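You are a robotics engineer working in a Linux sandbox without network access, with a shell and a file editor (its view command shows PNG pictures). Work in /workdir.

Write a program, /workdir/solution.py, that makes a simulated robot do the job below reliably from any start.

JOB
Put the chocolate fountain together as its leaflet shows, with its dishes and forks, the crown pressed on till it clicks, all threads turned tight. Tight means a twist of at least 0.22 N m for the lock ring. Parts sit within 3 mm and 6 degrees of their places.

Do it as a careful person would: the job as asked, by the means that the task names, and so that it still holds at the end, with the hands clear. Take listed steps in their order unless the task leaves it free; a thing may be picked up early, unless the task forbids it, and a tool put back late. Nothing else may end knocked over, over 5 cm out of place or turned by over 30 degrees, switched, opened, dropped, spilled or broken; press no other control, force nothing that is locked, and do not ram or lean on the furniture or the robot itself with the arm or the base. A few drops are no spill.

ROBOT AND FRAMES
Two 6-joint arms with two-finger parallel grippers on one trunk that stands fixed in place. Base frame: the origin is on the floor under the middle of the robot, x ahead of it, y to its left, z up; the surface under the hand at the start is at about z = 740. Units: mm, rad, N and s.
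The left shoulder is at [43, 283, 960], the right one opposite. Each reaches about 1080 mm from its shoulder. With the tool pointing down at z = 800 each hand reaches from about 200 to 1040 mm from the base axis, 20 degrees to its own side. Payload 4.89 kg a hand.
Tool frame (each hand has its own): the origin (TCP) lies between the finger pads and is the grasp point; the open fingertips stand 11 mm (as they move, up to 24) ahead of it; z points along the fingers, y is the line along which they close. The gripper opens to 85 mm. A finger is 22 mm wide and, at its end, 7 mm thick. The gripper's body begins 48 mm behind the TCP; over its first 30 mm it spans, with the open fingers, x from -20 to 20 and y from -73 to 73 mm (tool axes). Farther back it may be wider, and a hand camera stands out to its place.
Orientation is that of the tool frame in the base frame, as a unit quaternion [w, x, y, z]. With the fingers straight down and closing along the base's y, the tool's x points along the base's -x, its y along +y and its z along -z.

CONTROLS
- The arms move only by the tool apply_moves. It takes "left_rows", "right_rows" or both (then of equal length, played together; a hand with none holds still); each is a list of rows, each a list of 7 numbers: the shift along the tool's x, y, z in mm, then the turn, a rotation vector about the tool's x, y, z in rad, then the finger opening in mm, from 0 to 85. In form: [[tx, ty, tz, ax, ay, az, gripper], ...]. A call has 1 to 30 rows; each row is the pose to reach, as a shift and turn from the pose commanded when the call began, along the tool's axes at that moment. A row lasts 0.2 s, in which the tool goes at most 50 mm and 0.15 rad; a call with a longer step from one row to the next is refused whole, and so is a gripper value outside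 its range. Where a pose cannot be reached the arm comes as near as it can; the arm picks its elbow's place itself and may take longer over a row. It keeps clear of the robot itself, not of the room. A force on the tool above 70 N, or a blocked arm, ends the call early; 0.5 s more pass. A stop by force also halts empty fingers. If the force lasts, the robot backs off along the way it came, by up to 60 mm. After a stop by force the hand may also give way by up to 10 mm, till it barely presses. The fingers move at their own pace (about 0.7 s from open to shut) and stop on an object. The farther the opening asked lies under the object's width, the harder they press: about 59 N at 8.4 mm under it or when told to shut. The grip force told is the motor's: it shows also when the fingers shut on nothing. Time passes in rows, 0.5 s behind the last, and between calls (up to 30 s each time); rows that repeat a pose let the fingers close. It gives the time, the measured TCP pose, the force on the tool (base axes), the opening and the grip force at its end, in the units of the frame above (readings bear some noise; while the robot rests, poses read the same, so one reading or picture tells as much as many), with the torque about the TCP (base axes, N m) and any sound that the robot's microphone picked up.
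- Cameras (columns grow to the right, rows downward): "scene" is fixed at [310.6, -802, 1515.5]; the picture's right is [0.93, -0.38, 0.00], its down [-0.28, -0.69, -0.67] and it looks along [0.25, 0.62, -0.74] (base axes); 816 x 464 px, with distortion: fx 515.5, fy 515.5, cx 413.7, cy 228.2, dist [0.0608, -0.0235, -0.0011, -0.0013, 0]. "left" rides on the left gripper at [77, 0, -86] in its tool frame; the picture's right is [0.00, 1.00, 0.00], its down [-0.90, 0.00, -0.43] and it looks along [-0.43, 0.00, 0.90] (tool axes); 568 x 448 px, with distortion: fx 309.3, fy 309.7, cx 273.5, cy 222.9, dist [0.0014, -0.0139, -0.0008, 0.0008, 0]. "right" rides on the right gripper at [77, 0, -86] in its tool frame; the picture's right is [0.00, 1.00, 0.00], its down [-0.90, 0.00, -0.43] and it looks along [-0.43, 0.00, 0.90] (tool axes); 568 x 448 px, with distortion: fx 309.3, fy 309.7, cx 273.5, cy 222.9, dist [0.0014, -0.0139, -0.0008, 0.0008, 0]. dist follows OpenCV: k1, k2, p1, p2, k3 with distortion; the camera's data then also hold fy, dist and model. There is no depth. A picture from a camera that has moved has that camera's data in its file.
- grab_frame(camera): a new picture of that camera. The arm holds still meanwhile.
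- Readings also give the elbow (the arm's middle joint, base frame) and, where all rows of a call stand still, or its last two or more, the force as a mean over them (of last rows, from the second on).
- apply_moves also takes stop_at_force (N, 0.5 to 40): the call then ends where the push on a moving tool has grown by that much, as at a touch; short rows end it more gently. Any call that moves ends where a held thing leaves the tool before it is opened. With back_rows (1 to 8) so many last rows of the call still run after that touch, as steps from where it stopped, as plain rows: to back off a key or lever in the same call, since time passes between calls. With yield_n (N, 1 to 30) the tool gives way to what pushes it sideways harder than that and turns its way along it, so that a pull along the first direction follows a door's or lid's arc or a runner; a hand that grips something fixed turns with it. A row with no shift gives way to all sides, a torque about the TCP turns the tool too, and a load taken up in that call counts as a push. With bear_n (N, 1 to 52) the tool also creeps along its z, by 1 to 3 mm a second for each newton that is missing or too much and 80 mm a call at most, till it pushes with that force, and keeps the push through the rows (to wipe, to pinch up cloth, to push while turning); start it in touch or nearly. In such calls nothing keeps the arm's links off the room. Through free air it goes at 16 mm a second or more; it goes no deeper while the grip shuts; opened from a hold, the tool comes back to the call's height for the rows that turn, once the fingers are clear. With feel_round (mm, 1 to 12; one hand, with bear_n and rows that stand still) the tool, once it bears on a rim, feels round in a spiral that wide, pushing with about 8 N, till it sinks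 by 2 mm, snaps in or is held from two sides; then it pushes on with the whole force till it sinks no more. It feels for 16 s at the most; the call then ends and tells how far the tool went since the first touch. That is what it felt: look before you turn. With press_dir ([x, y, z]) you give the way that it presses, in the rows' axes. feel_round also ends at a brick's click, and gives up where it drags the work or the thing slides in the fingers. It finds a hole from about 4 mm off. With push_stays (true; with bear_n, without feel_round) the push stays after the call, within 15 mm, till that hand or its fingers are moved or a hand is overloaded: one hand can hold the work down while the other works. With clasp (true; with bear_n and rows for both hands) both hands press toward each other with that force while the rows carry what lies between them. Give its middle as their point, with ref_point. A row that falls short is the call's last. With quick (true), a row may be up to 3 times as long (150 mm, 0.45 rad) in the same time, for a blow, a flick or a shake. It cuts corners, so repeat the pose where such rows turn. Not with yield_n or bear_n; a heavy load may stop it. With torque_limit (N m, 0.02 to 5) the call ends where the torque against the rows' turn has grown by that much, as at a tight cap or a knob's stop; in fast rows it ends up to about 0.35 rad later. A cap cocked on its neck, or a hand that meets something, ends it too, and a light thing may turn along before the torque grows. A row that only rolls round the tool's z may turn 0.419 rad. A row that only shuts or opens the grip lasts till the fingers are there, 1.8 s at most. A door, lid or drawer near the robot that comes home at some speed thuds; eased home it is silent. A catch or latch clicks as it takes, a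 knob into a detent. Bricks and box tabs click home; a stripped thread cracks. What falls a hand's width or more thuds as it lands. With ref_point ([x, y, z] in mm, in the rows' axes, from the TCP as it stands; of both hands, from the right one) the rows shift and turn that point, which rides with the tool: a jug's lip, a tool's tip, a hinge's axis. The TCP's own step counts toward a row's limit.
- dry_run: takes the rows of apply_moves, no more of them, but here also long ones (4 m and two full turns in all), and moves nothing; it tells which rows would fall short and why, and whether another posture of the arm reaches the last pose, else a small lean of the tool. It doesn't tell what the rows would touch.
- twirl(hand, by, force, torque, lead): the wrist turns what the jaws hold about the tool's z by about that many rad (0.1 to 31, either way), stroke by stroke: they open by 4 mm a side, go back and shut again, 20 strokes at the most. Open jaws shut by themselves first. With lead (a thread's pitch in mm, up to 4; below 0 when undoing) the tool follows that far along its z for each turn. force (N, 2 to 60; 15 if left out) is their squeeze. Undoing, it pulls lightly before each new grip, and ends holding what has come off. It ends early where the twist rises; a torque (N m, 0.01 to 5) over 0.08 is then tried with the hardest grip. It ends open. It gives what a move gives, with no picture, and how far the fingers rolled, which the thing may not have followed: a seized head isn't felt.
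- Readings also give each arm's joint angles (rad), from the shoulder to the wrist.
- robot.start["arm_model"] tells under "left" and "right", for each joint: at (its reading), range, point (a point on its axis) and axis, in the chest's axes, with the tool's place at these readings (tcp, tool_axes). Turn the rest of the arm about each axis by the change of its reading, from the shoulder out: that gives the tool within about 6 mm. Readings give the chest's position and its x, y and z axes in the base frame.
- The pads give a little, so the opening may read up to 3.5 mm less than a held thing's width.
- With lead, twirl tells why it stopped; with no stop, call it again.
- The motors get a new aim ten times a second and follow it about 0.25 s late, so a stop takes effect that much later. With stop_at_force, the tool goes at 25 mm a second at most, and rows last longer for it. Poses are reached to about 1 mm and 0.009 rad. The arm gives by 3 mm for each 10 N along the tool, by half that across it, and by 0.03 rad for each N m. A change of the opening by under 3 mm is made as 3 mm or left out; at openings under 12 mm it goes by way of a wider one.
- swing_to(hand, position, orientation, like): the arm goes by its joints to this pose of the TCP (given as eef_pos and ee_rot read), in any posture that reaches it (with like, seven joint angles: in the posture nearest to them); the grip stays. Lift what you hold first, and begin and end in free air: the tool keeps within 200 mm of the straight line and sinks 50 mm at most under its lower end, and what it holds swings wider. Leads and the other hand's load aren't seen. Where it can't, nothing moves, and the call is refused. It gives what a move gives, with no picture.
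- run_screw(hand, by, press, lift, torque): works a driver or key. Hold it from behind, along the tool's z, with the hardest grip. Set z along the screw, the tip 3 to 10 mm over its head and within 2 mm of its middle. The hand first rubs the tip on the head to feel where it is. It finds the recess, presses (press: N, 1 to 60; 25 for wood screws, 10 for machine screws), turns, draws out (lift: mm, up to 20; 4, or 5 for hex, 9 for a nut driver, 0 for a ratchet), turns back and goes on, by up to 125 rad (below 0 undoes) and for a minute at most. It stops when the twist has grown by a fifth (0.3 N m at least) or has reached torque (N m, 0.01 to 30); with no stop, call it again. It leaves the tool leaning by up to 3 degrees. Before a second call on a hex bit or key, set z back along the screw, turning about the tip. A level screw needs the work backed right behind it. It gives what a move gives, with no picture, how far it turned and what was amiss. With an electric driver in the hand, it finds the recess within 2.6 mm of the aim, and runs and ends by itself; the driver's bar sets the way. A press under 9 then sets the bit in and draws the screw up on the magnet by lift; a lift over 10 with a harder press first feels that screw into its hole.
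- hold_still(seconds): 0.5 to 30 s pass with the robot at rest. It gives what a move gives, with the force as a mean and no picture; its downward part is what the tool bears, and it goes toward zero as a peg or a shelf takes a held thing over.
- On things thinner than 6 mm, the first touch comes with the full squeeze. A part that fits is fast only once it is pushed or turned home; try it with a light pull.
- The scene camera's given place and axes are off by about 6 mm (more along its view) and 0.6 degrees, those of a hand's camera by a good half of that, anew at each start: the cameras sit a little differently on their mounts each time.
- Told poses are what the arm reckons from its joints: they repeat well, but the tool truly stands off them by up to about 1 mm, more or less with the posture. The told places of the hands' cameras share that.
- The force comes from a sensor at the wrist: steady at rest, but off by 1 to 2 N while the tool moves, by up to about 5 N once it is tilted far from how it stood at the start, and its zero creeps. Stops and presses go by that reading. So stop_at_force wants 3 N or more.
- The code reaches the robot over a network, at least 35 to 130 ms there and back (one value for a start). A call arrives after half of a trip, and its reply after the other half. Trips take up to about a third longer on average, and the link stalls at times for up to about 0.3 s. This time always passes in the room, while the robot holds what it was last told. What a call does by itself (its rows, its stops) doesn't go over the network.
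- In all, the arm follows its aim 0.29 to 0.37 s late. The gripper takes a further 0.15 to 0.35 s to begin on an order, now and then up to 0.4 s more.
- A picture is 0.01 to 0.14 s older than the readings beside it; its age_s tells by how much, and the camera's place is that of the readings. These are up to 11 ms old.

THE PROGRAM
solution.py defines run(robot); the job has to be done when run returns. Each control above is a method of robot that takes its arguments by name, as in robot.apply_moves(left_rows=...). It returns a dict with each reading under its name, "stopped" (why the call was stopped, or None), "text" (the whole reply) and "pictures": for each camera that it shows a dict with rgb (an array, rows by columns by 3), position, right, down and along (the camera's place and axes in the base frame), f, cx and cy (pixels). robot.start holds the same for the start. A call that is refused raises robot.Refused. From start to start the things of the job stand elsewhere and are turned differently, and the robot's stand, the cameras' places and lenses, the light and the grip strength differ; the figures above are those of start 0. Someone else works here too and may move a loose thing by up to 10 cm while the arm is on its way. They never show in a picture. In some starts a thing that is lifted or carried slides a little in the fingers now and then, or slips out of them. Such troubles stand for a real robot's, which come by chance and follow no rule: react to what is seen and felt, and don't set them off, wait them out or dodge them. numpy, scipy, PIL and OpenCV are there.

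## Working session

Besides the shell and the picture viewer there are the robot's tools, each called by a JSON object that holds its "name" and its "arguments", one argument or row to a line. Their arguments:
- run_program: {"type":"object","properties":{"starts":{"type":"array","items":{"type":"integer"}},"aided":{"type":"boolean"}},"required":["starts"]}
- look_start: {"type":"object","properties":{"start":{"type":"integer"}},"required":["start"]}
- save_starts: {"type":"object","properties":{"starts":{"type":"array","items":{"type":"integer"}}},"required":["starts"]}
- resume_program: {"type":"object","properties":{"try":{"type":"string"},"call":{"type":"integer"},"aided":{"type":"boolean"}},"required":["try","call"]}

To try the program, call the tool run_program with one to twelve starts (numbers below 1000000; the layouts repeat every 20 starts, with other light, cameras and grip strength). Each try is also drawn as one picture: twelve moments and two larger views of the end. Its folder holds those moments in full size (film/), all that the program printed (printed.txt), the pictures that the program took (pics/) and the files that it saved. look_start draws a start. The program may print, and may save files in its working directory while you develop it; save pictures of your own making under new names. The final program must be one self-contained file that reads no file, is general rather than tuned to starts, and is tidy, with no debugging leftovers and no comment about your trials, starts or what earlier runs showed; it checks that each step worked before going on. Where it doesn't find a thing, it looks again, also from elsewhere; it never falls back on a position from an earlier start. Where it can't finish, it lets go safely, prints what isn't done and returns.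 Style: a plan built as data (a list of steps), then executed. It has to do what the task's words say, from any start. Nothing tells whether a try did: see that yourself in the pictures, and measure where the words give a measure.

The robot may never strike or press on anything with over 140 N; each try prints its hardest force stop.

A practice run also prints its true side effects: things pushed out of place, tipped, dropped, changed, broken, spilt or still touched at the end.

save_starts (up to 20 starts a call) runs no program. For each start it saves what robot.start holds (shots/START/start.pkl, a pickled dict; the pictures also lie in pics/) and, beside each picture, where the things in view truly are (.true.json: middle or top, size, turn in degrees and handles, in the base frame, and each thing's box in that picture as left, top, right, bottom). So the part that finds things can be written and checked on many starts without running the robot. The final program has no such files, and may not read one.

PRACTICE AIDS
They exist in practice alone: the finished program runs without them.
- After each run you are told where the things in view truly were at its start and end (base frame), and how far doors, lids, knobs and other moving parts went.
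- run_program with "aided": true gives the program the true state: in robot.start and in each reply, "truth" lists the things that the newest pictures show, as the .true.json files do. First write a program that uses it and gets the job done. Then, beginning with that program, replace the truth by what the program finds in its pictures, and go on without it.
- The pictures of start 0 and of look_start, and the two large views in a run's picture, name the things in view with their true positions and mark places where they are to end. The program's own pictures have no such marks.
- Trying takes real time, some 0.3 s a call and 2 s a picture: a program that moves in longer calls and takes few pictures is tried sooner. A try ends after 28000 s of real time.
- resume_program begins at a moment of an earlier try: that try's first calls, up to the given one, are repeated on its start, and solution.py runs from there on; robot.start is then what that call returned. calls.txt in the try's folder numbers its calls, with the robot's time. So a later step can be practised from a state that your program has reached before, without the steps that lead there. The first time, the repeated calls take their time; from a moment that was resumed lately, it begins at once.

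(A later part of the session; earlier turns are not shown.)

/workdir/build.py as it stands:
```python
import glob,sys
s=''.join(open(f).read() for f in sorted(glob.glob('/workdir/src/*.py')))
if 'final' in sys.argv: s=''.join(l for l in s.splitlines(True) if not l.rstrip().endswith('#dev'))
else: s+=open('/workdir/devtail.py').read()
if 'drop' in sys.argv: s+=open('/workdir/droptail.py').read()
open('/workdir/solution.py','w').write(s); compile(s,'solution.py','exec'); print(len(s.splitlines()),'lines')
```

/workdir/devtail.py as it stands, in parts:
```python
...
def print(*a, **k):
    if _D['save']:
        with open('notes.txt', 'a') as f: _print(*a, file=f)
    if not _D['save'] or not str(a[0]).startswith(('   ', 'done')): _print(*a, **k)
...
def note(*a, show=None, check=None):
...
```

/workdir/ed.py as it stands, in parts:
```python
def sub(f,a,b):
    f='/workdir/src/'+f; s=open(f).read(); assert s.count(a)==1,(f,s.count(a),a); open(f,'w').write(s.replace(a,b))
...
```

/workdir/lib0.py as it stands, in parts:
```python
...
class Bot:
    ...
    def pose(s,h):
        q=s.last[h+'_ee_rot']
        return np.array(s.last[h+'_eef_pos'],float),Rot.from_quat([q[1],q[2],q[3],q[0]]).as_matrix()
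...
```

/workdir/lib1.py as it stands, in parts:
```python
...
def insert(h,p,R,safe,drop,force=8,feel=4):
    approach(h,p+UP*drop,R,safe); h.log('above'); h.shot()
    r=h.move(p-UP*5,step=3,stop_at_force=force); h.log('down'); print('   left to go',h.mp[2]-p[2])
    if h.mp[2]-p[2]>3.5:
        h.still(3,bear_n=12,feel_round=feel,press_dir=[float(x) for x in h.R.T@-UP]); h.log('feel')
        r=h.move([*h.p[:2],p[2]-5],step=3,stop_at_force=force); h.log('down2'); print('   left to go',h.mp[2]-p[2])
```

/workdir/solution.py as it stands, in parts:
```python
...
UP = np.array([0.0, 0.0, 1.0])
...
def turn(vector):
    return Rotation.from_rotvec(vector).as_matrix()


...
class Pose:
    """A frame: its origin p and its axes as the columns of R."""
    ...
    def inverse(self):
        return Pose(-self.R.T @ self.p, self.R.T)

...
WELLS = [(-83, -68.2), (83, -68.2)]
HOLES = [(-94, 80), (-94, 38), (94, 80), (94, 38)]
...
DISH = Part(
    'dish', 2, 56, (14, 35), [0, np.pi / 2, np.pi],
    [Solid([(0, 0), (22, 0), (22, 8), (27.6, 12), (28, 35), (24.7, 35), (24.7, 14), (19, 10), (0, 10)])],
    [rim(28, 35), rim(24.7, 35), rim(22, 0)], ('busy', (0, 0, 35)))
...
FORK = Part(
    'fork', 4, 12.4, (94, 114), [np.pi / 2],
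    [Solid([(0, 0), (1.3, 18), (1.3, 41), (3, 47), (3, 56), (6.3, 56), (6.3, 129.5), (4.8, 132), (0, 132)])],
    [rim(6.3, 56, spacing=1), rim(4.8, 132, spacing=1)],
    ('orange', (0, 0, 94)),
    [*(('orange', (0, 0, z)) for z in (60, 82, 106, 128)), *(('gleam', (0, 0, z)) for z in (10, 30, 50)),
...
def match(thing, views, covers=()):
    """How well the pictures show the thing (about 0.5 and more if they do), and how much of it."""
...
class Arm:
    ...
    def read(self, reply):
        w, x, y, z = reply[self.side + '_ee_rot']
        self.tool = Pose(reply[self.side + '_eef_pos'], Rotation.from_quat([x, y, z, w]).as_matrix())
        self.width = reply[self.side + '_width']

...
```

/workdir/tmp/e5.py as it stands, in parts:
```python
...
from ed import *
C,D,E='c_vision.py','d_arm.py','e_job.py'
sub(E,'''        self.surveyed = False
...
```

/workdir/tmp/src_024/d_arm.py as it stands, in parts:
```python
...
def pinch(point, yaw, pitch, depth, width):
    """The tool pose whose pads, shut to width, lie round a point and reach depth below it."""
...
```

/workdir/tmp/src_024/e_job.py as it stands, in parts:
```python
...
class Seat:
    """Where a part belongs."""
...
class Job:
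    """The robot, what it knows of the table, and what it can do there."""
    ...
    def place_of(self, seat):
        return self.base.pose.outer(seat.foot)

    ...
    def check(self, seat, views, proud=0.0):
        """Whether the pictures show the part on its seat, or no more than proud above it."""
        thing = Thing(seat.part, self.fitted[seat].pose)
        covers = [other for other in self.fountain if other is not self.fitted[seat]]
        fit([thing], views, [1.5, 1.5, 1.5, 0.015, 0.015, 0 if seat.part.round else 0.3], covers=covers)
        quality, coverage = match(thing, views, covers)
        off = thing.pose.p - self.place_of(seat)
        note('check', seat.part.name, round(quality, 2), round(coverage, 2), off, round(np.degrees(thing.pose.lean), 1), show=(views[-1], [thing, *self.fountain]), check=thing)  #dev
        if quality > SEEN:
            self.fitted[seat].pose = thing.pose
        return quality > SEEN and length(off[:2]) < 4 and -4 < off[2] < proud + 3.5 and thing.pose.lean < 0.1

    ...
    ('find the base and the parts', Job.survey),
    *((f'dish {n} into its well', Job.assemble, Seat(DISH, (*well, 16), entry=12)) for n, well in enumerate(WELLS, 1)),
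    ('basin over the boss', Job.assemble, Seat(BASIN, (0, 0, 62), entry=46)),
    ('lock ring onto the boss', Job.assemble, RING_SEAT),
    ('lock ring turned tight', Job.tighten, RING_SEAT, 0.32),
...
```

```bash
cd /workdir; python3 build.py final; awk 'length>120{print FILENAME": "FNR": "length}' solution.py; python3 -m pyflakes solution.py 2>&1 | head; grep -n -i -E "note\(|said\(|shot\(|watch\(|truth|open\(|pickle|#dev" solution.py; python3 - <<'E'
import ast,collections,re
src=open('solution.py').read()
t=ast.parse(src)
defs=[]
for n in ast.walk(t):
    if isinstance(n,(ast.FunctionDef,ast.ClassDef)): defs.append(n.name)
for n in t.body:
    if isinstance(n,ast.Assign):
        for x in ast.walk(n.targets[0]):
            if isinstance(x,ast.Name): defs.append(x.id)
for d in set(defs):
    if len(re.findall(r'\b'+d+r'\b',src))<2: print('unused',d)
# unused locals
for f in ast.walk(t):
    if isinstance(f,ast.FunctionDef):
        st=collections.Counter(); ld=collections.Counter()
        for x in ast.walk(f):
            if isinstance(x,ast.Name): (st if isinstance(x.ctx,ast.Store) else ld)[x.id]+=1
        for a in f.args.args: st[a.arg]+=1
        for k in st:
            if not ld[k] and k not in('_','self'): print(f.name,k)
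attrs=collections.Counter(x.attr for x in ast.walk(t) if isinstance(x,ast.Attribute) and isinstance(x.ctx,ast.Load))
for x in ast.walk(t):
    if isinstance(x,ast.Attribute) and isinstance(x.ctx,ast.Store) and not attrs[x.attr]: print('attr',x.attr)
E
```

```text
1790 lines
solution.py: 964: 121
solution.py: 1121: 125
solution.py: 1406: 121
solution.py: 1759: 121
python3.13: No module named pyflakes
unused __add__
unused __sub__
unused __matmul__
unused run
silhouette eye
silhouette eye
check coverage
assemble attempt
tighten attempt
press attempt
withdraw attempt
```

```bash
cd /workdir; cat > tmp/tidy1.py <<'E'
import sys; sys.path.insert(0,'/workdir')
from ed import *
E
cat ed.py; for n in 964 1121 1406 1759; do sed -n ${n}p solution.py; done
```

```text
def sub(f,a,b):
    f='/workdir/src/'+f; s=open(f).read(); assert s.count(a)==1,(f,s.count(a),a); open(f,'w').write(s.replace(a,b))
def between(f,a,z,b):
    "replace from a up to (not including) z"
    f='/workdir/src/'+f; s=open(f).read(); assert s.count(a)==1,(f,s.count(a),a); i=s.index(a); j=s.index(z,i+1) if z else len(s); open(f,'w').write(s[:i]+b+s[j:])
        links = [(bend - 25 * ahead, wrist, 4), (forearm_end + 25 * self.sign * side, bend, 5), (elbow, forearm_end, 10)]
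        tools = [(1.5 * abs(pitch) + 0.3 * (pitch < 0), pinch(UP * (low + high) / 2, 0, pitch, (high - low) / 2, part.width))
        turns = [before @ Pose(R=turn(UP * yaw)) @ before.inverse() for yaw in np.arange(-swivel, swivel + 0.001, 0.015)]
    *((f'fork {n} into its holder', Job.assemble, Seat(FORK, (*hole, 28), entry=56)) for n, hole in enumerate(HOLES, 1)),
```

View /workdir/start0/pics/000_scene.png

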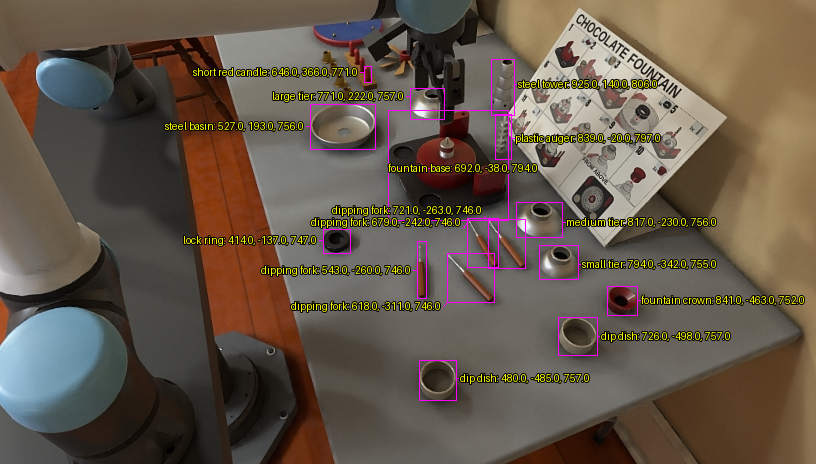

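```bash
cd /workdir; python3 - <<'E'
from ed import *
sub('d_arm.py',"""        links = [(bend - 25 * ahead, wrist, 4), (forearm_end + 25 * self.sign * side, bend, 5), (elbow, forearm_end, 10)]
""","""        links = [(bend - 25 * ahead, wrist, 4), (forearm_end + 25 * self.sign * side, bend, 5),
                 (elbow, forearm_end, 10)]
""")
sub('d_arm.py',"""        tools = [(1.5 * abs(pitch) + 0.3 * (pitch < 0), pinch(UP * (low + high) / 2, 0, pitch, (high - low) / 2, part.width))
""","""        point, depth = UP * (low + high) / 2, (high - low) / 2
        tools = [(1.5 * abs(pitch) + 0.3 * (pitch < 0), pinch(point, 0, pitch, depth, part.width))
""")
sub('e_job.py',"""        turns = [before @ Pose(R=turn(UP * yaw)) @ before.inverse() for yaw in np.arange(-swivel, swivel + 0.001, 0.015)]
""","""        turns = [before @ Pose(R=turn(UP * yaw)) @ before.inverse()
                 for yaw in np.arange(-swivel, swivel + 0.001, 0.015)]
""")
sub('e_job.py',"""    *((f'dish {n} into its well', Job.assemble, Seat(DISH, (*well, 16), entry=12)) for n, well in enumerate(WELLS, 1)),
""","""    *((f'dish {n} into its well', Job.assemble, Seat(DISH, (*well, 16), entry=12))
      for n, well in enumerate(WELLS, 1)),
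""")
sub('e_job.py',"""    *((f'fork {n} into its holder', Job.assemble, Seat(FORK, (*hole, 28), entry=56)) for n, hole in enumerate(HOLES, 1)),
""","""    *((f'fork {n} into its holder', Job.assemble, Seat(FORK, (*hole, 28), entry=56))
      for n, hole in enumerate(HOLES, 1)),
""")
sub('e_job.py',"""        quality, coverage = match(thing, views, covers)
        off = thing.pose.p - self.place_of(seat)
        note('check', seat.part.name, round(quality, 2), round(coverage, 2), off,""","""        quality, off = match(thing, views, covers)[0], thing.pose.p - self.place_of(seat)
        note('check', seat.part.name, round(quality, 2), off,""")
E
python3 build.py final; awk 'length>120{print FILENAME": "FNR": "length}' solution.py; cp solution.py tmp/solution_final_026.py; tail -50 solution.py
```

```text
1794 lines
RING_SEAT = Seat(RING, (0, 0, 65), entry=43, proud=9)
CROWN_SEAT = Seat(CROWN, (0, 0, 200.5), entry=12, proud=2.5)

PLAN = [
    ('find the base and the parts', Job.survey),
    *((f'dish {n} into its well', Job.assemble, Seat(DISH, (*well, 16), entry=12))
      for n, well in enumerate(WELLS, 1)),
    ('basin over the boss', Job.assemble, Seat(BASIN, (0, 0, 62), entry=46)),
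    ('lock ring onto the boss', Job.assemble, RING_SEAT),
    ('lock ring turned tight', Job.tighten, RING_SEAT, 0.32),
    ('auger onto the drive pin', Job.assemble, Seat(AUGER, (0, 0, 94), entry=14)),
    ('tower over the auger', Job.assemble, Seat(TOWER, (0, 0, 79), entry=129)),
    ('large tier onto the tower', Job.assemble, Seat(LARGE_TIER, (0, 0, 101), entry=110)),
    ('medium tier onto the tower', Job.assemble, Seat(MEDIUM_TIER, (0, 0, 133), entry=78)),
    ('small tier onto the tower', Job.assemble, Seat(SMALL_TIER, (0, 0, 163), entry=48)),
    ('crown onto the tower', Job.assemble, CROWN_SEAT),
    ('crown pressed till it clicks', Job.press, CROWN_SEAT),
    *((f'fork {n} into its holder', Job.assemble, Seat(FORK, (*hole, 28), entry=56))
      for n, hole in enumerate(HOLES, 1)),
    ('all looked over', Job.look_over),
    ('hands clear', Job.withdraw),
]


def carry_out(job, action, arguments=(), attempts=10):
    """Does one step, trying again after setbacks; gives the reason if it can't be done."""
    trouble = None
    for attempt in range(attempts):
        try:
            if trouble and action is not Job.withdraw:
                job.recover(trouble)
            action(job, attempt, *arguments)
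            return None
        except Setback as setback:
            print(f'  {setback}')
            trouble = setback
        except (Impasse, job.robot.Refused) as reason:
            return reason
    return trouble


def run(robot):
    job = Job(robot)
    for index, (name, action, *arguments) in enumerate(PLAN):
        reason = carry_out(job, action, arguments)
        if reason:
            carry_out(job, Job.withdraw)
            print(f'Stopped: {reason}. Not done: ' + '; '.join(step[0] for step in PLAN[index:-1]))
            return
        print(f'done: {name}')
```

{"name": "run_program", "arguments": {
  "starts": [340,341,342,343,344,345,346,347,348,349]
}}

```text
start 340: the program ran to its end; ended at 681 s after 290 calls; force stops 0; side effects: none; picture: runs/026_start340/film.png
truly, at the start (base frame, mm): fountain base middle [692.0, -38.0, 794.0], turned -91.0 degrees; dip dish middle [480.0, -485.0, 757.0], turned 146.0 degrees; dip dish middle [726.0, -498.0, 757.0], turned -70.0 degrees; steel basin middle [527.0, 193.0, 756.0], turned 168.0 degrees; plastic auger middle [839.0, -20.0, 797.0], turned -87.0 degrees; steel tower middle [925.0, 140.0, 806.0], turned -6.0 degrees; large tier middle [771.0, 222.0, 757.0], turned -125.0 degrees; medium tier middle [817.0, -230.0, 756.0], turned -99.0 degrees; small tier middle [794.0, -342.0, 755.0], turned -80.0 degrees; dipping fork middle [543.0, -260.0, 746.0], turned 162.0 degrees; dipping fork middle [618.0, -311.0, 746.0], turned -165.0 degrees; dipping fork middle [679.0, -242.0, 746.0], turned 180.0 degrees; dipping fork middle [721.0, -263.0, 746.0], turned -176.0 degrees; lock ring middle [414.0, -137.0, 747.0], turned -124.0 degrees; fountain crown middle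 [841.0, -463.0, 752.0], turned 30.0 degrees; short red candle middle [646.0, 366.0, 771.0], turned -90.0 degrees
truly, at the end (base frame, mm): fountain base middle [692.0, -38.0, 794.0], turned -91.0 degrees; dip dish middle [626.0, 46.0, 773.0], turned 128.0 degrees; dip dish middle [622.0, -119.0, 773.0], turned -25.0 degrees; steel basin middle [691.0, -37.0, 818.0], turned 171.0 degrees; plastic auger middle [692.0, -38.0, 891.0], turned -87.0 degrees; steel tower middle [692.0, -38.0, 885.0], turned -6.0 degrees; large tier middle [692.0, -38.0, 858.0], turned -125.0 degrees; medium tier middle [692.0, -38.0, 889.0], turned -99.0 degrees; small tier middle [692.0, -38.0, 918.0], turned -80.0 degrees; dipping fork middle [732.0, 55.0, 834.0], turned -35.0 degrees; dipping fork middle [774.0, 55.0, 834.0], turned -32.0 degrees; dipping fork middle [727.0, -133.0, 834.0], turned 28.0 degrees; dipping fork middle [769.0, -134.0, 834.0], turned 18.0 degrees; lock ring middle [692.0, -38.0, 812.0], turned -173.0 degrees; fountain crown middle [692.0, -38.0, 953.0], turned 32.0 degrees
done: find the base and the parts
done: dish 1 into its well
done: dish 2 into its well
done: basin over the boss
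done: lock ring onto the boss
done: lock ring turned tight
done: auger onto the drive pin
done: tower over the auger
done: large tier onto the tower
done: medium tier onto the tower
  the small tier is not where it was
done: small tier onto the tower
done: crown onto the tower
done: crown pressed till it clicks
done: fork 1 into its holder
done: fork 2 into its holder
  the fork does not go onto its seat
done: fork 3 into its holder
done: fork 4 into its holder
done: all looked over
done: hands clear

start 341: the program ran to its end; ended at 824 s after 329 calls; force stops 0; side effects: none; picture: runs/026_start341/film.png
truly, at the start (base frame, mm): fountain base middle [614.0, -16.0, 794.0], turned 170.0 degrees; dip dish middle [525.0, -447.0, 757.0], turned 37.0 degrees; dip dish middle [707.0, -503.0, 757.0], turned -37.0 degrees; steel basin middle [734.0, 208.0, 756.0], turned -84.0 degrees; plastic auger middle [902.0, 19.0, 797.0], turned -97.0 degrees; steel tower middle [809.0, -2.0, 806.0], turned 76.0 degrees; large tier middle [929.0, 214.0, 757.0], turned 120.0 degrees; medium tier middle [850.0, -212.0, 756.0], turned -99.0 degrees; small tier middle [1007.0, -446.0, 755.0], turned -85.0 degrees; dipping fork middle [588.0, -242.0, 746.0], turned 151.0 degrees; dipping fork middle [687.0, -262.0, 746.0], turned -174.0 degrees; dipping fork middle [725.0, -234.0, 746.0], turned -174.0 degrees; dipping fork middle [764.0, -259.0, 746.0], turned -173.0 degrees; lock ring middle [798.0, -469.0, 747.0], turned -113.0 degrees; fountain crown middle [683.0, -379.0, 752.0], turned 76.0 degrees; candle cup middle [628.0, 333.0, 753.0], turned 0.0 degrees
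truly, at the end (base frame, mm): fountain base middle [614.0, -16.0, 794.0], turned 170.0 degrees; dip dish middle [707.0, 37.0, 773.0], turned 67.0 degrees; dip dish middle [544.0, 65.0, 773.0], turned -67.0 degrees; steel basin middle [613.0, -15.0, 818.0], turned -80.0 degrees; plastic auger middle [614.0, -15.0, 891.0], turned -97.0 degrees; steel tower middle [614.0, -15.0, 885.0], turned 75.0 degrees; large tier middle [613.0, -15.0, 858.0], turned 104.0 degrees; medium tier middle [613.0, -15.0, 889.0], turned -85.0 degrees; small tier middle [613.0, -15.0, 918.0], turned -84.0 degrees; dipping fork middle [692.0, -111.0, 834.0], turned 30.0 degrees; dipping fork middle [507.0, -78.0, 834.0], turned -10.0 degrees; dipping fork middle [515.0, -37.0, 834.0], turned -56.0 degrees; dipping fork middle [699.0, -69.0, 834.0], turned -114.0 degrees; lock ring middle [614.0, -16.0, 812.0], turned -91.0 degrees; fountain crown middle [614.0, -15.0, 953.0], turned 75.0 degrees
done: find the base and the parts
done: dish 1 into its well
done: dish 2 into its well
done: basin over the boss
done: lock ring onto the boss
done: lock ring turned tight
done: auger onto the drive pin
done: tower over the auger
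done: large tier onto the tower
done: medium tier onto the tower
done: small tier onto the tower
done: crown onto the tower
done: crown pressed till it clicks
done: fork 1 into its holder
done: fork 2 into its holder
done: fork 3 into its holder
done: fork 4 into its holder
done: all looked over
done: hands clear

start 342: the program ran to its end; ended at 660 s after 278 calls; force stops 0; side effects: none; picture: runs/026_start342/film.png
truly, at the start (base frame, mm): fountain base middle [662.0, -92.0, 794.0], turned -179.0 degrees; dip dish middle [418.0, -312.0, 757.0], turned 161.0 degrees; dip dish middle [617.0, -576.0, 757.0], turned 40.0 degrees; steel basin middle [654.0, 155.0, 756.0], turned -81.0 degrees; plastic auger middle [809.0, 143.0, 797.0], turned -118.0 degrees; steel tower middle [784.0, 64.0, 806.0], turned -78.0 degrees; large tier middle [954.0, 102.0, 757.0], turned -87.0 degrees; medium tier middle [802.0, -291.0, 756.0], turned -78.0 degrees; small tier middle [886.0, -513.0, 755.0], turned 174.0 degrees; dipping fork middle [494.0, -280.0, 746.0], turned 170.0 degrees; dipping fork middle [571.0, -343.0, 746.0], turned -178.0 degrees; dipping fork middle [629.0, -284.0, 746.0], turned -171.0 degrees; dipping fork middle [683.0, -306.0, 746.0], turned 179.0 degrees; lock ring middle [710.0, -444.0, 747.0], turned 117.0 degrees; fountain crown middle [736.0, -570.0, 752.0], turned 22.0 degrees; candle cup middle [578.0, 283.0, 753.0], turned 0.0 degrees
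truly, at the end (base frame, mm): fountain base middle [662.0, -92.0, 794.0], turned -179.0 degrees; dip dish middle [744.0, -22.0, 773.0], turned -165.0 degrees; dip dish middle [578.0, -25.0, 773.0], turned 43.0 degrees; steel basin middle [662.0, -91.0, 818.0], turned -105.0 degrees; plastic auger middle [662.0, -92.0, 891.0], turned -119.0 degrees; steel tower middle [662.0, -92.0, 885.0], turned -75.0 degrees; large tier middle [662.0, -92.0, 858.0], turned -90.0 degrees; medium tier middle [662.0, -92.0, 889.0], turned -63.0 degrees; small tier middle [662.0, -92.0, 918.0], turned 175.0 degrees; dipping fork middle [756.0, -128.0, 834.0], turned -101.0 degrees; dipping fork middle [757.0, -171.0, 834.0], turned 30.0 degrees; dipping fork middle [568.0, -131.0, 834.0], turned -22.0 degrees; dipping fork middle [569.0, -173.0, 834.0], turned -17.0 degrees; fountain crown middle [662.0, -92.0, 953.0], turned 23.0 degrees
done: find the base and the parts
done: dish 1 into its well
done: dish 2 into its well
  the basin slipped out of the fingers
done: basin over the boss
done: lock ring onto the boss
done: lock ring turned tight
done: auger onto the drive pin
done: tower over the auger
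done: large tier onto the tower
done: medium tier onto the tower
done: small tier onto the tower
done: crown onto the tower
done: crown pressed till it clicks
done: fork 1 into its holder
done: fork 2 into its holder
done: fork 3 into its holder
done: fork 4 into its holder
done: all looked over
done: hands clear

start 343: the program ran to its end; ended at 709 s after 298 calls; force stops 0; side effects: none; picture: runs/026_start343/film.png
truly, at the start (base frame, mm): fountain base middle [662.0, -27.0, 794.0], turned 2.0 degrees; dip dish middle [583.0, -481.0, 757.0], turned 47.0 degrees; dip dish middle [758.0, -403.0, 757.0], turned -176.0 degrees; steel basin middle [586.0, 196.0, 756.0], turned -66.0 degrees; plastic auger middle [891.0, 101.0, 797.0], turned -85.0 degrees; steel tower middle [857.0, -36.0, 806.0], turned -149.0 degrees; large tier middle [884.0, 229.0, 757.0], turned 171.0 degrees; medium tier middle [869.0, -181.0, 756.0], turned -90.0 degrees; small tier middle [855.0, -342.0, 755.0], turned -173.0 degrees; dipping fork middle [619.0, -285.0, 746.0], turned -180.0 degrees; dipping fork middle [684.0, -278.0, 746.0], turned -173.0 degrees; dipping fork middle [728.0, -252.0, 746.0], turned -178.0 degrees; dipping fork middle [777.0, -251.0, 746.0], turned 173.0 degrees; lock ring middle [501.0, -232.0, 747.0], turned 170.0 degrees; fountain crown middle [896.0, -452.0, 752.0], turned -154.0 degrees; candle cup middle [628.0, 333.0, 753.0], turned 0.0 degrees
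truly, at the end (base frame, mm): fountain base middle [661.0, -27.0, 794.0], turned 1.0 degrees; dip dish middle [745.0, -93.0, 773.0], turned 4.0 degrees; dip dish middle [579.0, -97.0, 773.0], turned -133.0 degrees; steel basin middle [660.0, -27.0, 818.0], turned -64.0 degrees; plastic auger middle [660.0, -27.0, 891.0], turned -85.0 degrees; steel tower middle [660.0, -27.0, 885.0], turned -148.0 degrees; large tier middle [660.0, -27.0, 858.0], turned 168.0 degrees; medium tier middle [660.0, -27.0, 889.0], turned -90.0 degrees; small tier middle [660.0, -27.0, 918.0], turned -173.0 degrees; dipping fork middle [565.0, 51.0, 834.0], turned -1.0 degrees; dipping fork middle [565.0, 9.0, 834.0], turned 36.0 degrees; dipping fork middle [753.0, 55.0, 834.0], turned -45.0 degrees; dipping fork middle [754.0, 12.0, 834.0], turned -108.0 degrees; lock ring middle [661.0, -27.0, 812.0], turned -111.0 degrees; fountain crown middle [660.0, -27.0, 953.0], turned -154.0 degrees
done: find the base and the parts
done: dish 1 into its well
done: dish 2 into its well
done: basin over the boss
done: lock ring onto the boss
done: lock ring turned tight
done: auger onto the drive pin
  the tower slipped out of the fingers
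done: tower over the auger
done: large tier onto the tower
done: medium tier onto the tower
done: small tier onto the tower
done: crown onto the tower
done: crown pressed till it clicks
done: fork 1 into its holder
done: fork 2 into its holder
  the fork slipped out of the fingers
done: fork 3 into its holder
done: fork 4 into its holder
done: all looked over
done: hands clear

start 344: the program ran to its end; ended at 657 s after 277 calls; force stops 0; side effects: none; picture: runs/026_start344/film.png
truly, at the start (base frame, mm): fountain base middle [594.0, 63.0, 794.0], turned -177.0 degrees; dip dish middle [473.0, -414.0, 757.0], turned 176.0 degrees; dip dish middle [759.0, -300.0, 757.0], turned -96.0 degrees; steel basin middle [534.0, 308.0, 756.0], turned -5.0 degrees; plastic auger middle [802.0, 170.0, 797.0], turned -85.0 degrees; steel tower middle [880.0, 262.0, 806.0], turned -176.0 degrees; large tier middle [767.0, 319.0, 757.0], turned -107.0 degrees; medium tier middle [759.0, -188.0, 756.0], turned -76.0 degrees; small tier middle [608.0, -320.0, 755.0], turned -165.0 degrees; dipping fork middle [523.0, -127.0, 746.0], turned 173.0 degrees; dipping fork middle [574.0, -177.0, 746.0], turned 172.0 degrees; dipping fork middle [629.0, -177.0, 746.0], turned 175.0 degrees; dipping fork middle [673.0, -184.0, 746.0], turned -178.0 degrees; lock ring middle [805.0, -376.0, 747.0], turned -1.0 degrees; fountain crown middle [951.0, -291.0, 752.0], turned -168.0 degrees; short red candle middle [596.0, 466.0, 771.0], turned -90.0 degrees
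truly, at the end (base frame, mm): fountain base middle [593.0, 63.0, 794.0], turned -177.0 degrees; dip dish middle [507.0, 126.0, 773.0], turned 163.0 degrees; steel basin middle [593.0, 62.0, 818.0], turned 4.0 degrees; steel tower middle [593.0, 63.0, 885.0], turned -176.0 degrees; large tier middle [593.0, 63.0, 858.0], turned -107.0 degrees; medium tier middle [593.0, 63.0, 889.0], turned -76.0 degrees; small tier middle [593.0, 63.0, 918.0], turned -165.0 degrees; dipping fork middle [689.0, 30.0, 834.0], turned -114.0 degrees; dipping fork middle [691.0, -12.0, 834.0], turned 36.0 degrees; dipping fork middle [501.0, 21.0, 834.0], turned -22.0 degrees; dipping fork middle [503.0, -22.0, 834.0], turned 1.0 degrees; lock ring middle [593.0, 63.0, 812.0], turned -15.0 degrees; fountain crown middle [593.0, 63.0, 953.0], turned -168.0 degrees
done: find the base and the parts
done: dish 1 into its well
  the dish slipped out of the fingers
done: dish 2 into its well
done: basin over the boss
done: lock ring onto the boss
done: lock ring turned tight
done: auger onto the drive pin
done: tower over the auger
done: large tier onto the tower
done: medium tier onto the tower
done: small tier onto the tower
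done: crown onto the tower
done: crown pressed till it clicks
done: fork 1 into its holder
done: fork 2 into its holder
done: fork 3 into its holder
done: fork 4 into its holder
done: all looked over
done: hands clear

start 345: the program ran to its end; ended at 649 s after 264 calls; force stops 0; side effects: none; picture: runs/026_start345/film.png
truly, at the start (base frame, mm): fountain base middle [538.0, 107.0, 794.0], turned -3.0 degrees; dip dish middle [378.0, -95.0, 757.0], turned -126.0 degrees; dip dish middle [740.0, -406.0, 757.0], turned 141.0 degrees; steel basin middle [732.0, 342.0, 756.0], turned -172.0 degrees; plastic auger middle [816.0, 166.0, 797.0], turned -69.0 degrees; steel tower middle [728.0, 92.0, 806.0], turned 65.0 degrees; large tier middle [959.0, 310.0, 757.0], turned -114.0 degrees; medium tier middle [812.0, -24.0, 756.0], turned -104.0 degrees; small tier middle [817.0, -152.0, 755.0], turned -129.0 degrees; dipping fork middle [485.0, -151.0, 746.0], turned 143.0 degrees; dipping fork middle [612.0, -185.0, 746.0], turned -162.0 degrees; dipping fork middle [681.0, -129.0, 746.0], turned -173.0 degrees; dipping fork middle [733.0, -173.0, 746.0], turned -176.0 degrees; lock ring middle [1008.0, -327.0, 747.0], turned -178.0 degrees; fountain crown middle [527.0, -364.0, 752.0], turned -138.0 degrees; candle cup middle [578.0, 433.0, 753.0], turned 0.0 degrees
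truly, at the end (base frame, mm): fountain base middle [538.0, 107.0, 794.0], turned -2.0 degrees; dip dish middle [452.0, 43.0, 773.0], turned -126.0 degrees; dip dish middle [618.0, 35.0, 773.0], turned 127.0 degrees; steel basin middle [537.0, 106.0, 818.0], turned -166.0 degrees; plastic auger middle [538.0, 107.0, 891.0], turned -69.0 degrees; steel tower middle [538.0, 107.0, 885.0], turned 64.0 degrees; large tier middle [538.0, 107.0, 858.0], turned -114.0 degrees; medium tier middle [538.0, 107.0, 889.0], turned -29.0 degrees; small tier middle [539.0, 107.0, 918.0], turned -129.0 degrees; dipping fork middle [634.0, 140.0, 834.0], turned 127.0 degrees; dipping fork middle [447.0, 191.0, 834.0], turned 31.0 degrees; dipping fork middle [635.0, 182.0, 834.0], turned 110.0 degrees; dipping fork middle [445.0, 149.0, 834.0], turned 32.0 degrees; lock ring middle [538.0, 107.0, 812.0], turned -141.0 degrees; fountain crown middle [538.0, 107.0, 953.0], turned -138.0 degrees
done: find the base and the parts
done: dish 1 into its well
done: dish 2 into its well
done: basin over the boss
done: lock ring onto the boss
done: lock ring turned tight
done: auger onto the drive pin
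done: tower over the auger
done: large tier onto the tower
done: medium tier onto the tower
done: small tier onto the tower
done: crown onto the tower
done: crown pressed till it clicks
done: fork 1 into its holder
done: fork 2 into its holder
done: fork 3 into its holder
done: fork 4 into its holder
done: all looked over
done: hands clear

start 346: the program ran to its end; ended at 597 s after 262 calls; force stops 0; side effects: none; picture: runs/026_start346/film.png
truly, at the start (base frame, mm): fountain base middle [645.0, -91.0, 794.0], turned -91.0 degrees; dip dish middle [381.0, -376.0, 757.0], turned 56.0 degrees; dip dish middle [376.0, -199.0, 757.0], turned 176.0 degrees; steel basin middle [419.0, 62.0, 756.0], turned 63.0 degrees; plastic auger middle [813.0, 93.0, 797.0], turned -103.0 degrees; steel tower middle [742.0, 98.0, 806.0], turned 88.0 degrees; large tier middle [861.0, 209.0, 757.0], turned -101.0 degrees; medium tier middle [759.0, -378.0, 756.0], turned 27.0 degrees; small tier middle [877.0, -534.0, 755.0], turned -82.0 degrees; dipping fork middle [464.0, -225.0, 746.0], turned -158.0 degrees; dipping fork middle [530.0, -345.0, 746.0], turned 172.0 degrees; dipping fork middle [603.0, -339.0, 746.0], turned -150.0 degrees; dipping fork middle [669.0, -300.0, 746.0], turned -175.0 degrees; lock ring middle [529.0, -569.0, 747.0], turned 94.0 degrees; fountain crown middle [662.0, -502.0, 752.0], turned 67.0 degrees; candle cup middle [528.0, 283.0, 753.0], turned 0.0 degrees
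truly, at the end (base frame, mm): fountain base middle [645.0, -91.0, 794.0], turned -91.0 degrees; dip dish middle [575.0, -173.0, 773.0], turned 101.0 degrees; dip dish middle [579.0, -6.0, 773.0], turned 117.0 degrees; steel basin middle [644.0, -91.0, 818.0], turned 60.0 degrees; plastic auger middle [645.0, -91.0, 891.0], turned -105.0 degrees; steel tower middle [645.0, -91.0, 885.0], turned 87.0 degrees; large tier middle [645.0, -91.0, 858.0], turned -103.0 degrees; medium tier middle [645.0, -90.0, 889.0], turned 42.0 degrees; small tier middle [645.0, -90.0, 918.0], turned -84.0 degrees; dipping fork middle [727.0, 1.0, 834.0], turned -24.0 degrees; dipping fork middle [685.0, 2.0, 834.0], turned -25.0 degrees; dipping fork middle [722.0, -187.0, 834.0], turned 29.0 degrees; dipping fork middle [680.0, -186.0, 834.0], turned 33.0 degrees; lock ring middle [645.0, -91.0, 812.0], turned 89.0 degrees; fountain crown middle [645.0, -91.0, 953.0], turned 62.0 degrees
done: find the base and the parts
done: dish 1 into its well
done: dish 2 into its well
done: basin over the boss
done: lock ring onto the boss
done: lock ring turned tight
done: auger onto the drive pin
done: tower over the auger
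done: large tier onto the tower
done: medium tier onto the tower
done: small tier onto the tower
done: crown onto the tower
done: crown pressed till it clicks
done: fork 1 into its holder
done: fork 2 into its holder
done: fork 3 into its holder
done: fork 4 into its holder
done: all looked over
done: hands clear

start 347: the program ran to its end; ended at 654 s after 271 calls; force stops 0; side effects: none; picture: runs/026_start347/film.png
truly, at the start (base frame, mm): fountain base middle [723.0, -35.0, 794.0], turned -93.0 degrees; dip dish middle [692.0, -452.0, 757.0], turned -11.0 degrees; dip dish middle [543.0, -184.0, 757.0], turned 56.0 degrees; steel basin middle [638.0, 198.0, 756.0], turned 14.0 degrees; plastic auger middle [897.0, 105.0, 797.0], turned -64.0 degrees; steel tower middle [1078.0, 97.0, 806.0], turned -23.0 degrees; large tier middle [841.0, 217.0, 757.0], turned -71.0 degrees; medium tier middle [910.0, -456.0, 756.0], turned -69.0 degrees; small tier middle [874.0, -327.0, 755.0], turned -166.0 degrees; dipping fork middle [628.0, -255.0, 746.0], turned 180.0 degrees; dipping fork middle [673.0, -292.0, 746.0], turned -173.0 degrees; dipping fork middle [735.0, -281.0, 746.0], turned -176.0 degrees; dipping fork middle [791.0, -249.0, 746.0], turned 179.0 degrees; lock ring middle [795.0, -515.0, 747.0], turned 103.0 degrees; fountain crown middle [565.0, -439.0, 752.0], turned -58.0 degrees; short red candle middle [696.0, 366.0, 771.0], turned -90.0 degrees
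truly, at the end (base frame, mm): fountain base middle [723.0, -35.0, 794.0], turned -93.0 degrees; dip dish middle [660.0, 51.0, 773.0], turned -38.0 degrees; dip dish middle [651.0, -114.0, 773.0], turned 71.0 degrees; steel basin middle [723.0, -35.0, 818.0], turned 0.0 degrees; plastic auger middle [723.0, -35.0, 891.0], turned -63.0 degrees; steel tower middle [723.0, -35.0, 885.0], turned -24.0 degrees; large tier middle [723.0, -34.0, 858.0], turned -73.0 degrees; medium tier middle [723.0, -34.0, 889.0], turned -60.0 degrees; small tier middle [723.0, -34.0, 918.0], turned -166.0 degrees; dipping fork middle [798.0, -133.0, 834.0], turned 29.0 degrees; dipping fork middle [807.0, 55.0, 834.0], turned -25.0 degrees; dipping fork middle [765.0, 58.0, 834.0], turned -28.0 degrees; dipping fork middle [756.0, -131.0, 834.0], turned 28.0 degrees; lock ring middle [723.0, -35.0, 812.0], turned 124.0 degrees; fountain crown middle [723.0, -35.0, 953.0], turned -58.0 degrees
done: find the base and the parts
done: dish 1 into its well
done: dish 2 into its well
done: basin over the boss
done: lock ring onto the boss
done: lock ring turned tight
done: auger onto the drive pin
done: tower over the auger
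done: large tier onto the tower
done: medium tier onto the tower
done: small tier onto the tower
done: crown onto the tower
done: crown pressed till it clicks
done: fork 1 into its holder
done: fork 2 into its holder
done: fork 3 into its holder
done: fork 4 into its holder
done: all looked over
done: hands clear

start 348: the program ran to its end; ended at 625 s after 264 calls; force stops 0; side effects: none; picture: runs/026_start348/film.png
truly, at the start (base frame, mm): fountain base middle [733.0, -80.0, 794.0], turned -90.0 degrees; dip dish middle [686.0, -442.0, 757.0], turned 59.0 degrees; dip dish middle [630.0, -564.0, 757.0], turned -98.0 degrees; steel basin middle [661.0, 156.0, 756.0], turned -73.0 degrees; plastic auger middle [823.0, 75.0, 797.0], turned -54.0 degrees; steel tower middle [890.0, -72.0, 806.0], turned 176.0 degrees; large tier middle [957.0, 169.0, 757.0], turned 10.0 degrees; medium tier middle [874.0, -279.0, 756.0], turned -86.0 degrees; small tier middle [807.0, -438.0, 755.0], turned -99.0 degrees; dipping fork middle [595.0, -309.0, 746.0], turned -172.0 degrees; dipping fork middle [650.0, -286.0, 746.0], turned -178.0 degrees; dipping fork middle [697.0, -282.0, 746.0], turned -170.0 degrees; dipping fork middle [765.0, -298.0, 746.0], turned 156.0 degrees; lock ring middle [527.0, -285.0, 747.0], turned -9.0 degrees; fountain crown middle [903.0, -539.0, 752.0], turned 157.0 degrees; candle cup middle [628.0, 283.0, 753.0], turned 0.0 degrees
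truly, at the end (base frame, mm): fountain base middle [733.0, -80.0, 794.0], turned -90.0 degrees; dip dish middle [665.0, -164.0, 773.0], turned 105.0 degrees; dip dish middle [665.0, 3.0, 773.0], turned -113.0 degrees; steel basin middle [733.0, -80.0, 818.0], turned -105.0 degrees; plastic auger middle [733.0, -80.0, 891.0], turned -59.0 degrees; steel tower middle [733.0, -80.0, 885.0], turned 176.0 degrees; large tier middle [733.0, -80.0, 858.0], turned -5.0 degrees; medium tier middle [733.0, -80.0, 889.0], turned -86.0 degrees; small tier middle [732.0, -80.0, 918.0], turned -99.0 degrees; dipping fork middle [813.0, 14.0, 834.0], turned -23.0 degrees; dipping fork middle [770.0, 14.0, 834.0], turned -29.0 degrees; dipping fork middle [812.0, -174.0, 834.0], turned 23.0 degrees; dipping fork middle [770.0, -174.0, 834.0], turned 34.0 degrees; lock ring middle [733.0, -80.0, 812.0], turned -18.0 degrees; fountain crown middle [733.0, -80.0, 953.0], turned 158.0 degrees
done: find the base and the parts
done: dish 1 into its well
done: dish 2 into its well
done: basin over the boss
done: lock ring onto the boss
done: lock ring turned tight
done: auger onto the drive pin
done: tower over the auger
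done: large tier onto the tower
done: medium tier onto the tower
done: small tier onto the tower
done: crown onto the tower
done: crown pressed till it clicks
done: fork 1 into its holder
done: fork 2 into its holder
done: fork 3 into its holder
done: fork 4 into its holder
done: all looked over
done: hands clear

start 349: the program ran to its end; ended at 605 s after 260 calls; force stops 0; side effects: none; picture: runs/026_start349/film.png
truly, at the start (base frame, mm): fountain base middle [546.0, -140.0, 794.0], turned -86.0 degrees; dip dish middle [510.0, -556.0, 757.0], turned 120.0 degrees; dip dish middle [767.0, -589.0, 757.0], turned -46.0 degrees; steel basin middle [413.0, 99.0, 756.0], turned 170.0 degrees; plastic auger middle [731.0, -128.0, 797.0], turned -117.0 degrees; steel tower middle [669.0, 72.0, 806.0], turned 19.0 degrees; large tier middle [784.0, 131.0, 757.0], turned -106.0 degrees; medium tier middle [707.0, -339.0, 756.0], turned -92.0 degrees; small tier middle [724.0, -448.0, 755.0], turned -80.0 degrees; dipping fork middle [388.0, -353.0, 746.0], turned 158.0 degrees; dipping fork middle [494.0, -372.0, 746.0], turned -161.0 degrees; dipping fork middle [578.0, -354.0, 746.0], turned 172.0 degrees; dipping fork middle [634.0, -359.0, 746.0], turned -178.0 degrees; lock ring middle [615.0, -488.0, 747.0], turned 34.0 degrees; fountain crown middle [638.0, -609.0, 752.0], turned 58.0 degrees; short red candle middle [546.0, 266.0, 771.0], turned -90.0 degrees
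truly, at the end (base frame, mm): fountain base middle [546.0, -140.0, 794.0], turned -86.0 degrees; dip dish middle [483.0, -228.0, 773.0], turned -165.0 degrees; dip dish middle [474.0, -61.0, 773.0], turned -46.0 degrees; steel basin middle [546.0, -139.0, 818.0], turned 175.0 degrees; plastic auger middle [546.0, -140.0, 891.0], turned -117.0 degrees; steel tower middle [546.0, -140.0, 885.0], turned 19.0 degrees; large tier middle [547.0, -140.0, 858.0], turned -105.0 degrees; medium tier middle [545.0, -140.0, 889.0], turned -77.0 degrees; small tier middle [546.0, -139.0, 918.0], turned -80.0 degrees; dipping fork middle [590.0, -232.0, 834.0], turned 37.0 degrees; dipping fork middle [578.0, -44.0, 834.0], turned -27.0 degrees; dipping fork middle [631.0, -229.0, 834.0], turned 36.0 degrees; dipping fork middle [620.0, -41.0, 834.0], turned -29.0 degrees; fountain crown middle [546.0, -140.0, 953.0], turned 59.0 degrees
done: find the base and the parts
done: dish 1 into its well
done: dish 2 into its well
done: basin over the boss
done: lock ring onto the boss
done: lock ring turned tight
done: auger onto the drive pin
done: tower over the auger
done: large tier onto the tower
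done: medium tier onto the tower
done: small tier onto the tower
done: crown onto the tower
done: crown pressed till it clicks
done: fork 1 into its holder
done: fork 2 into its holder
done: fork 3 into its holder
done: fork 4 into its holder
done: all looked over
done: hands clear
```

View /workdir/runs/026_start344/film.png

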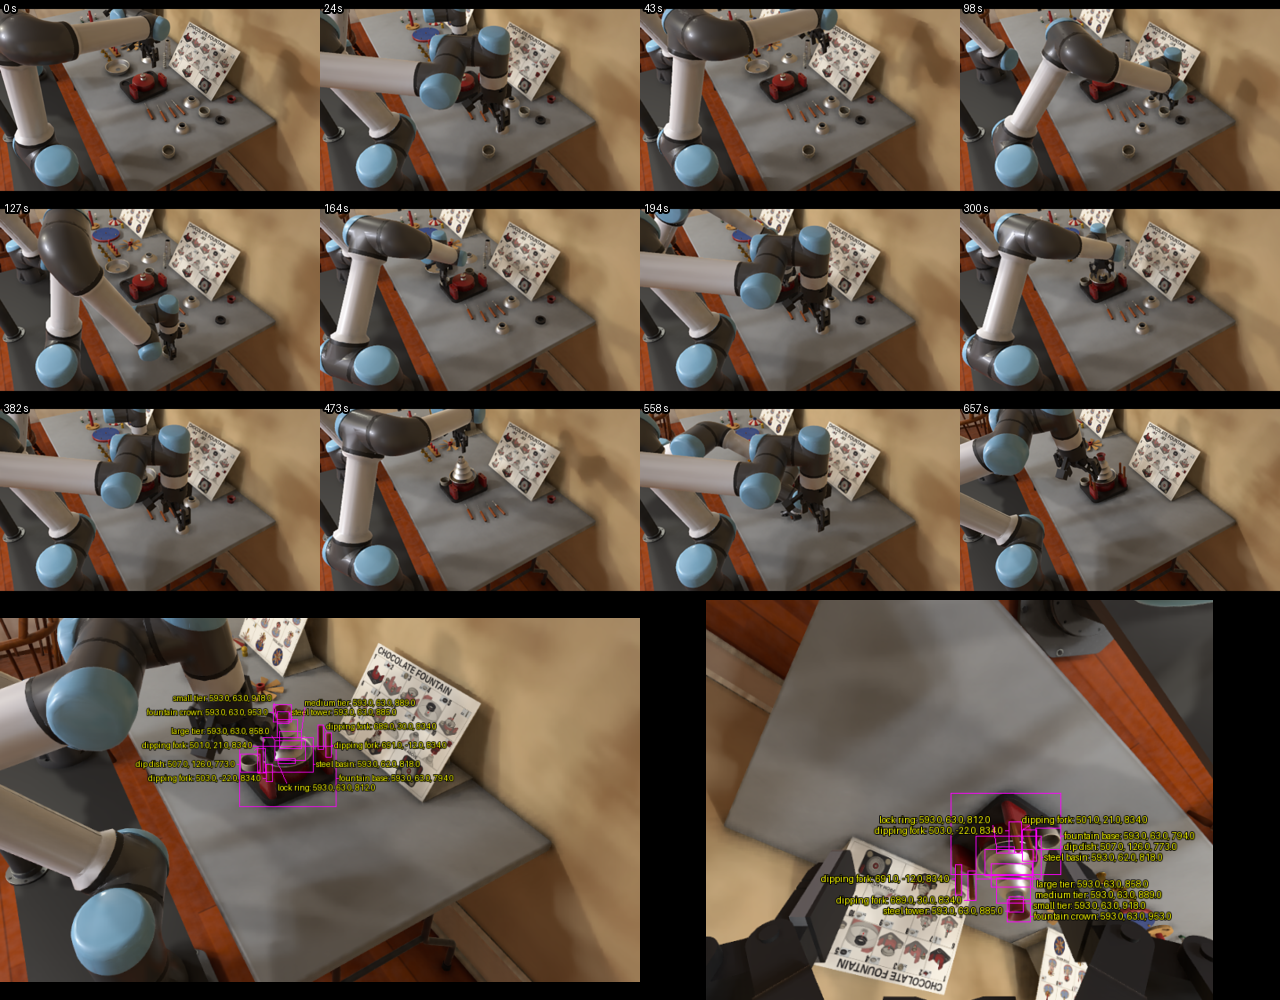

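```bash
cd /workdir; ls runs/026_start344 runs/026_start344/film; ls runs/026_start344/pics | tail -12; head -c 1500 runs/026_start344/calls.txt; grep -n -i -E "twirl|snap" runs/026_start344/calls.txt | head
```

```text
runs/026_start344:
calls.txt
film
film.png
pics
printed.txt
solution.py

runs/026_start344/film:
00_0s.png
01_24s.png
02_43s.png
03_98s.png
04_127s.png
05_164s.png
06_194s.png
07_300s.png
08_382s.png
09_473s.png
10_558s.png
11_657s.png
297_right.json
297_right.png
301_right.json
301_right.png
305_right.json
305_right.png
310_right.json
310_right.png
312_right.json
312_right.png
314_right.json
314_right.png
1 3.3 s apply_moves
2 5.0 s apply_moves
3 5.1 s grab_frame
4 7.8 s apply_moves
5 7.9 s grab_frame
6 10.3 s apply_moves
7 10.4 s grab_frame
8 12.8 s apply_moves
9 12.9 s grab_frame
10 18.4 s apply_moves
11 18.5 s grab_frame
12 20.3 s apply_moves
13 20.4 s grab_frame
14 24.0 s apply_moves
15 24.1 s grab_frame
16 30.5 s apply_moves
17 30.6 s grab_frame
18 35.4 s apply_moves
19 36.7 s apply_moves
20 36.8 s grab_frame
21 39.2 s apply_moves
22 39.3 s grab_frame
23 42.8 s apply_moves
24 42.9 s grab_frame
25 46.1 s apply_moves
26 46.2 s grab_frame
27 51.9 s apply_moves
28 52.0 s grab_frame
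29 53.8 s apply_moves
30 53.9 s grab_frame
31 57.5 s apply_moves
32 57.6 s grab_frame
33 64.1 s apply_moves
34 64.2 s grab_frame
35 97.7 s apply_moves
36 97.8 s grab_frame
37 98.9 s apply_moves
38 101.8 s apply_moves
39 101.9 s grab_frame
40 104.5 s apply_moves
41 106.2 s apply_moves
42 110.4 s apply_moves
43 110.5 s grab_frame
44 111.9 s apply_moves
45 114.2 s apply_moves
46 115.8 s apply_moves
47 117.5 s apply_moves
48 117.7 s grab_frame
49 122.6 s apply_moves
50 122.7 s grab_frame
51 123.7 s apply_moves
52 126.6 s apply_moves
53 126.7 s grab_frame
54 129.2 s apply_moves
55 130.8 s apply_moves
56 132.1 s apply_moves
57 133.1 s apply_moves
58 135.4 s apply_moves
59 135.5 s grab_frame
60 139.8 s apply_moves
61 139.9 s grab_frame
62 146.5 s apply_moves
63 146.6 s grab_frame
64 147.7 s apply_moves
65 150.6 s apply_moves
66 150.7 s grab_frame
67 153.2 s apply_moves
68 154.9 s apply_moves
69 159.7 s ap112:112 300.2 s twirl
113:113 322.7 s twirl
```

```bash
cd /workdir; python3 - <<'E'
import glob
from PIL import Image, ImageDraw
ims=[]
for s in (344,342,349):
    fs=sorted(glob.glob(f'runs/026_start{s}/pics/*.png'))[-2:]
    for f in fs:
        im=Image.open(f).convert('RGB').rotate(180); ImageDraw.Draw(im).text((5,5),f,fill='yellow'); ims.append(im)
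W,H=ims[0].size
out=Image.new('RGB',(W*3,H*2))
for i,im in enumerate(ims): out.paste(im,((i//2)*W,(i%2)*H))
out.save('tmp/end026.png')
E
```

```text
(no output)
```

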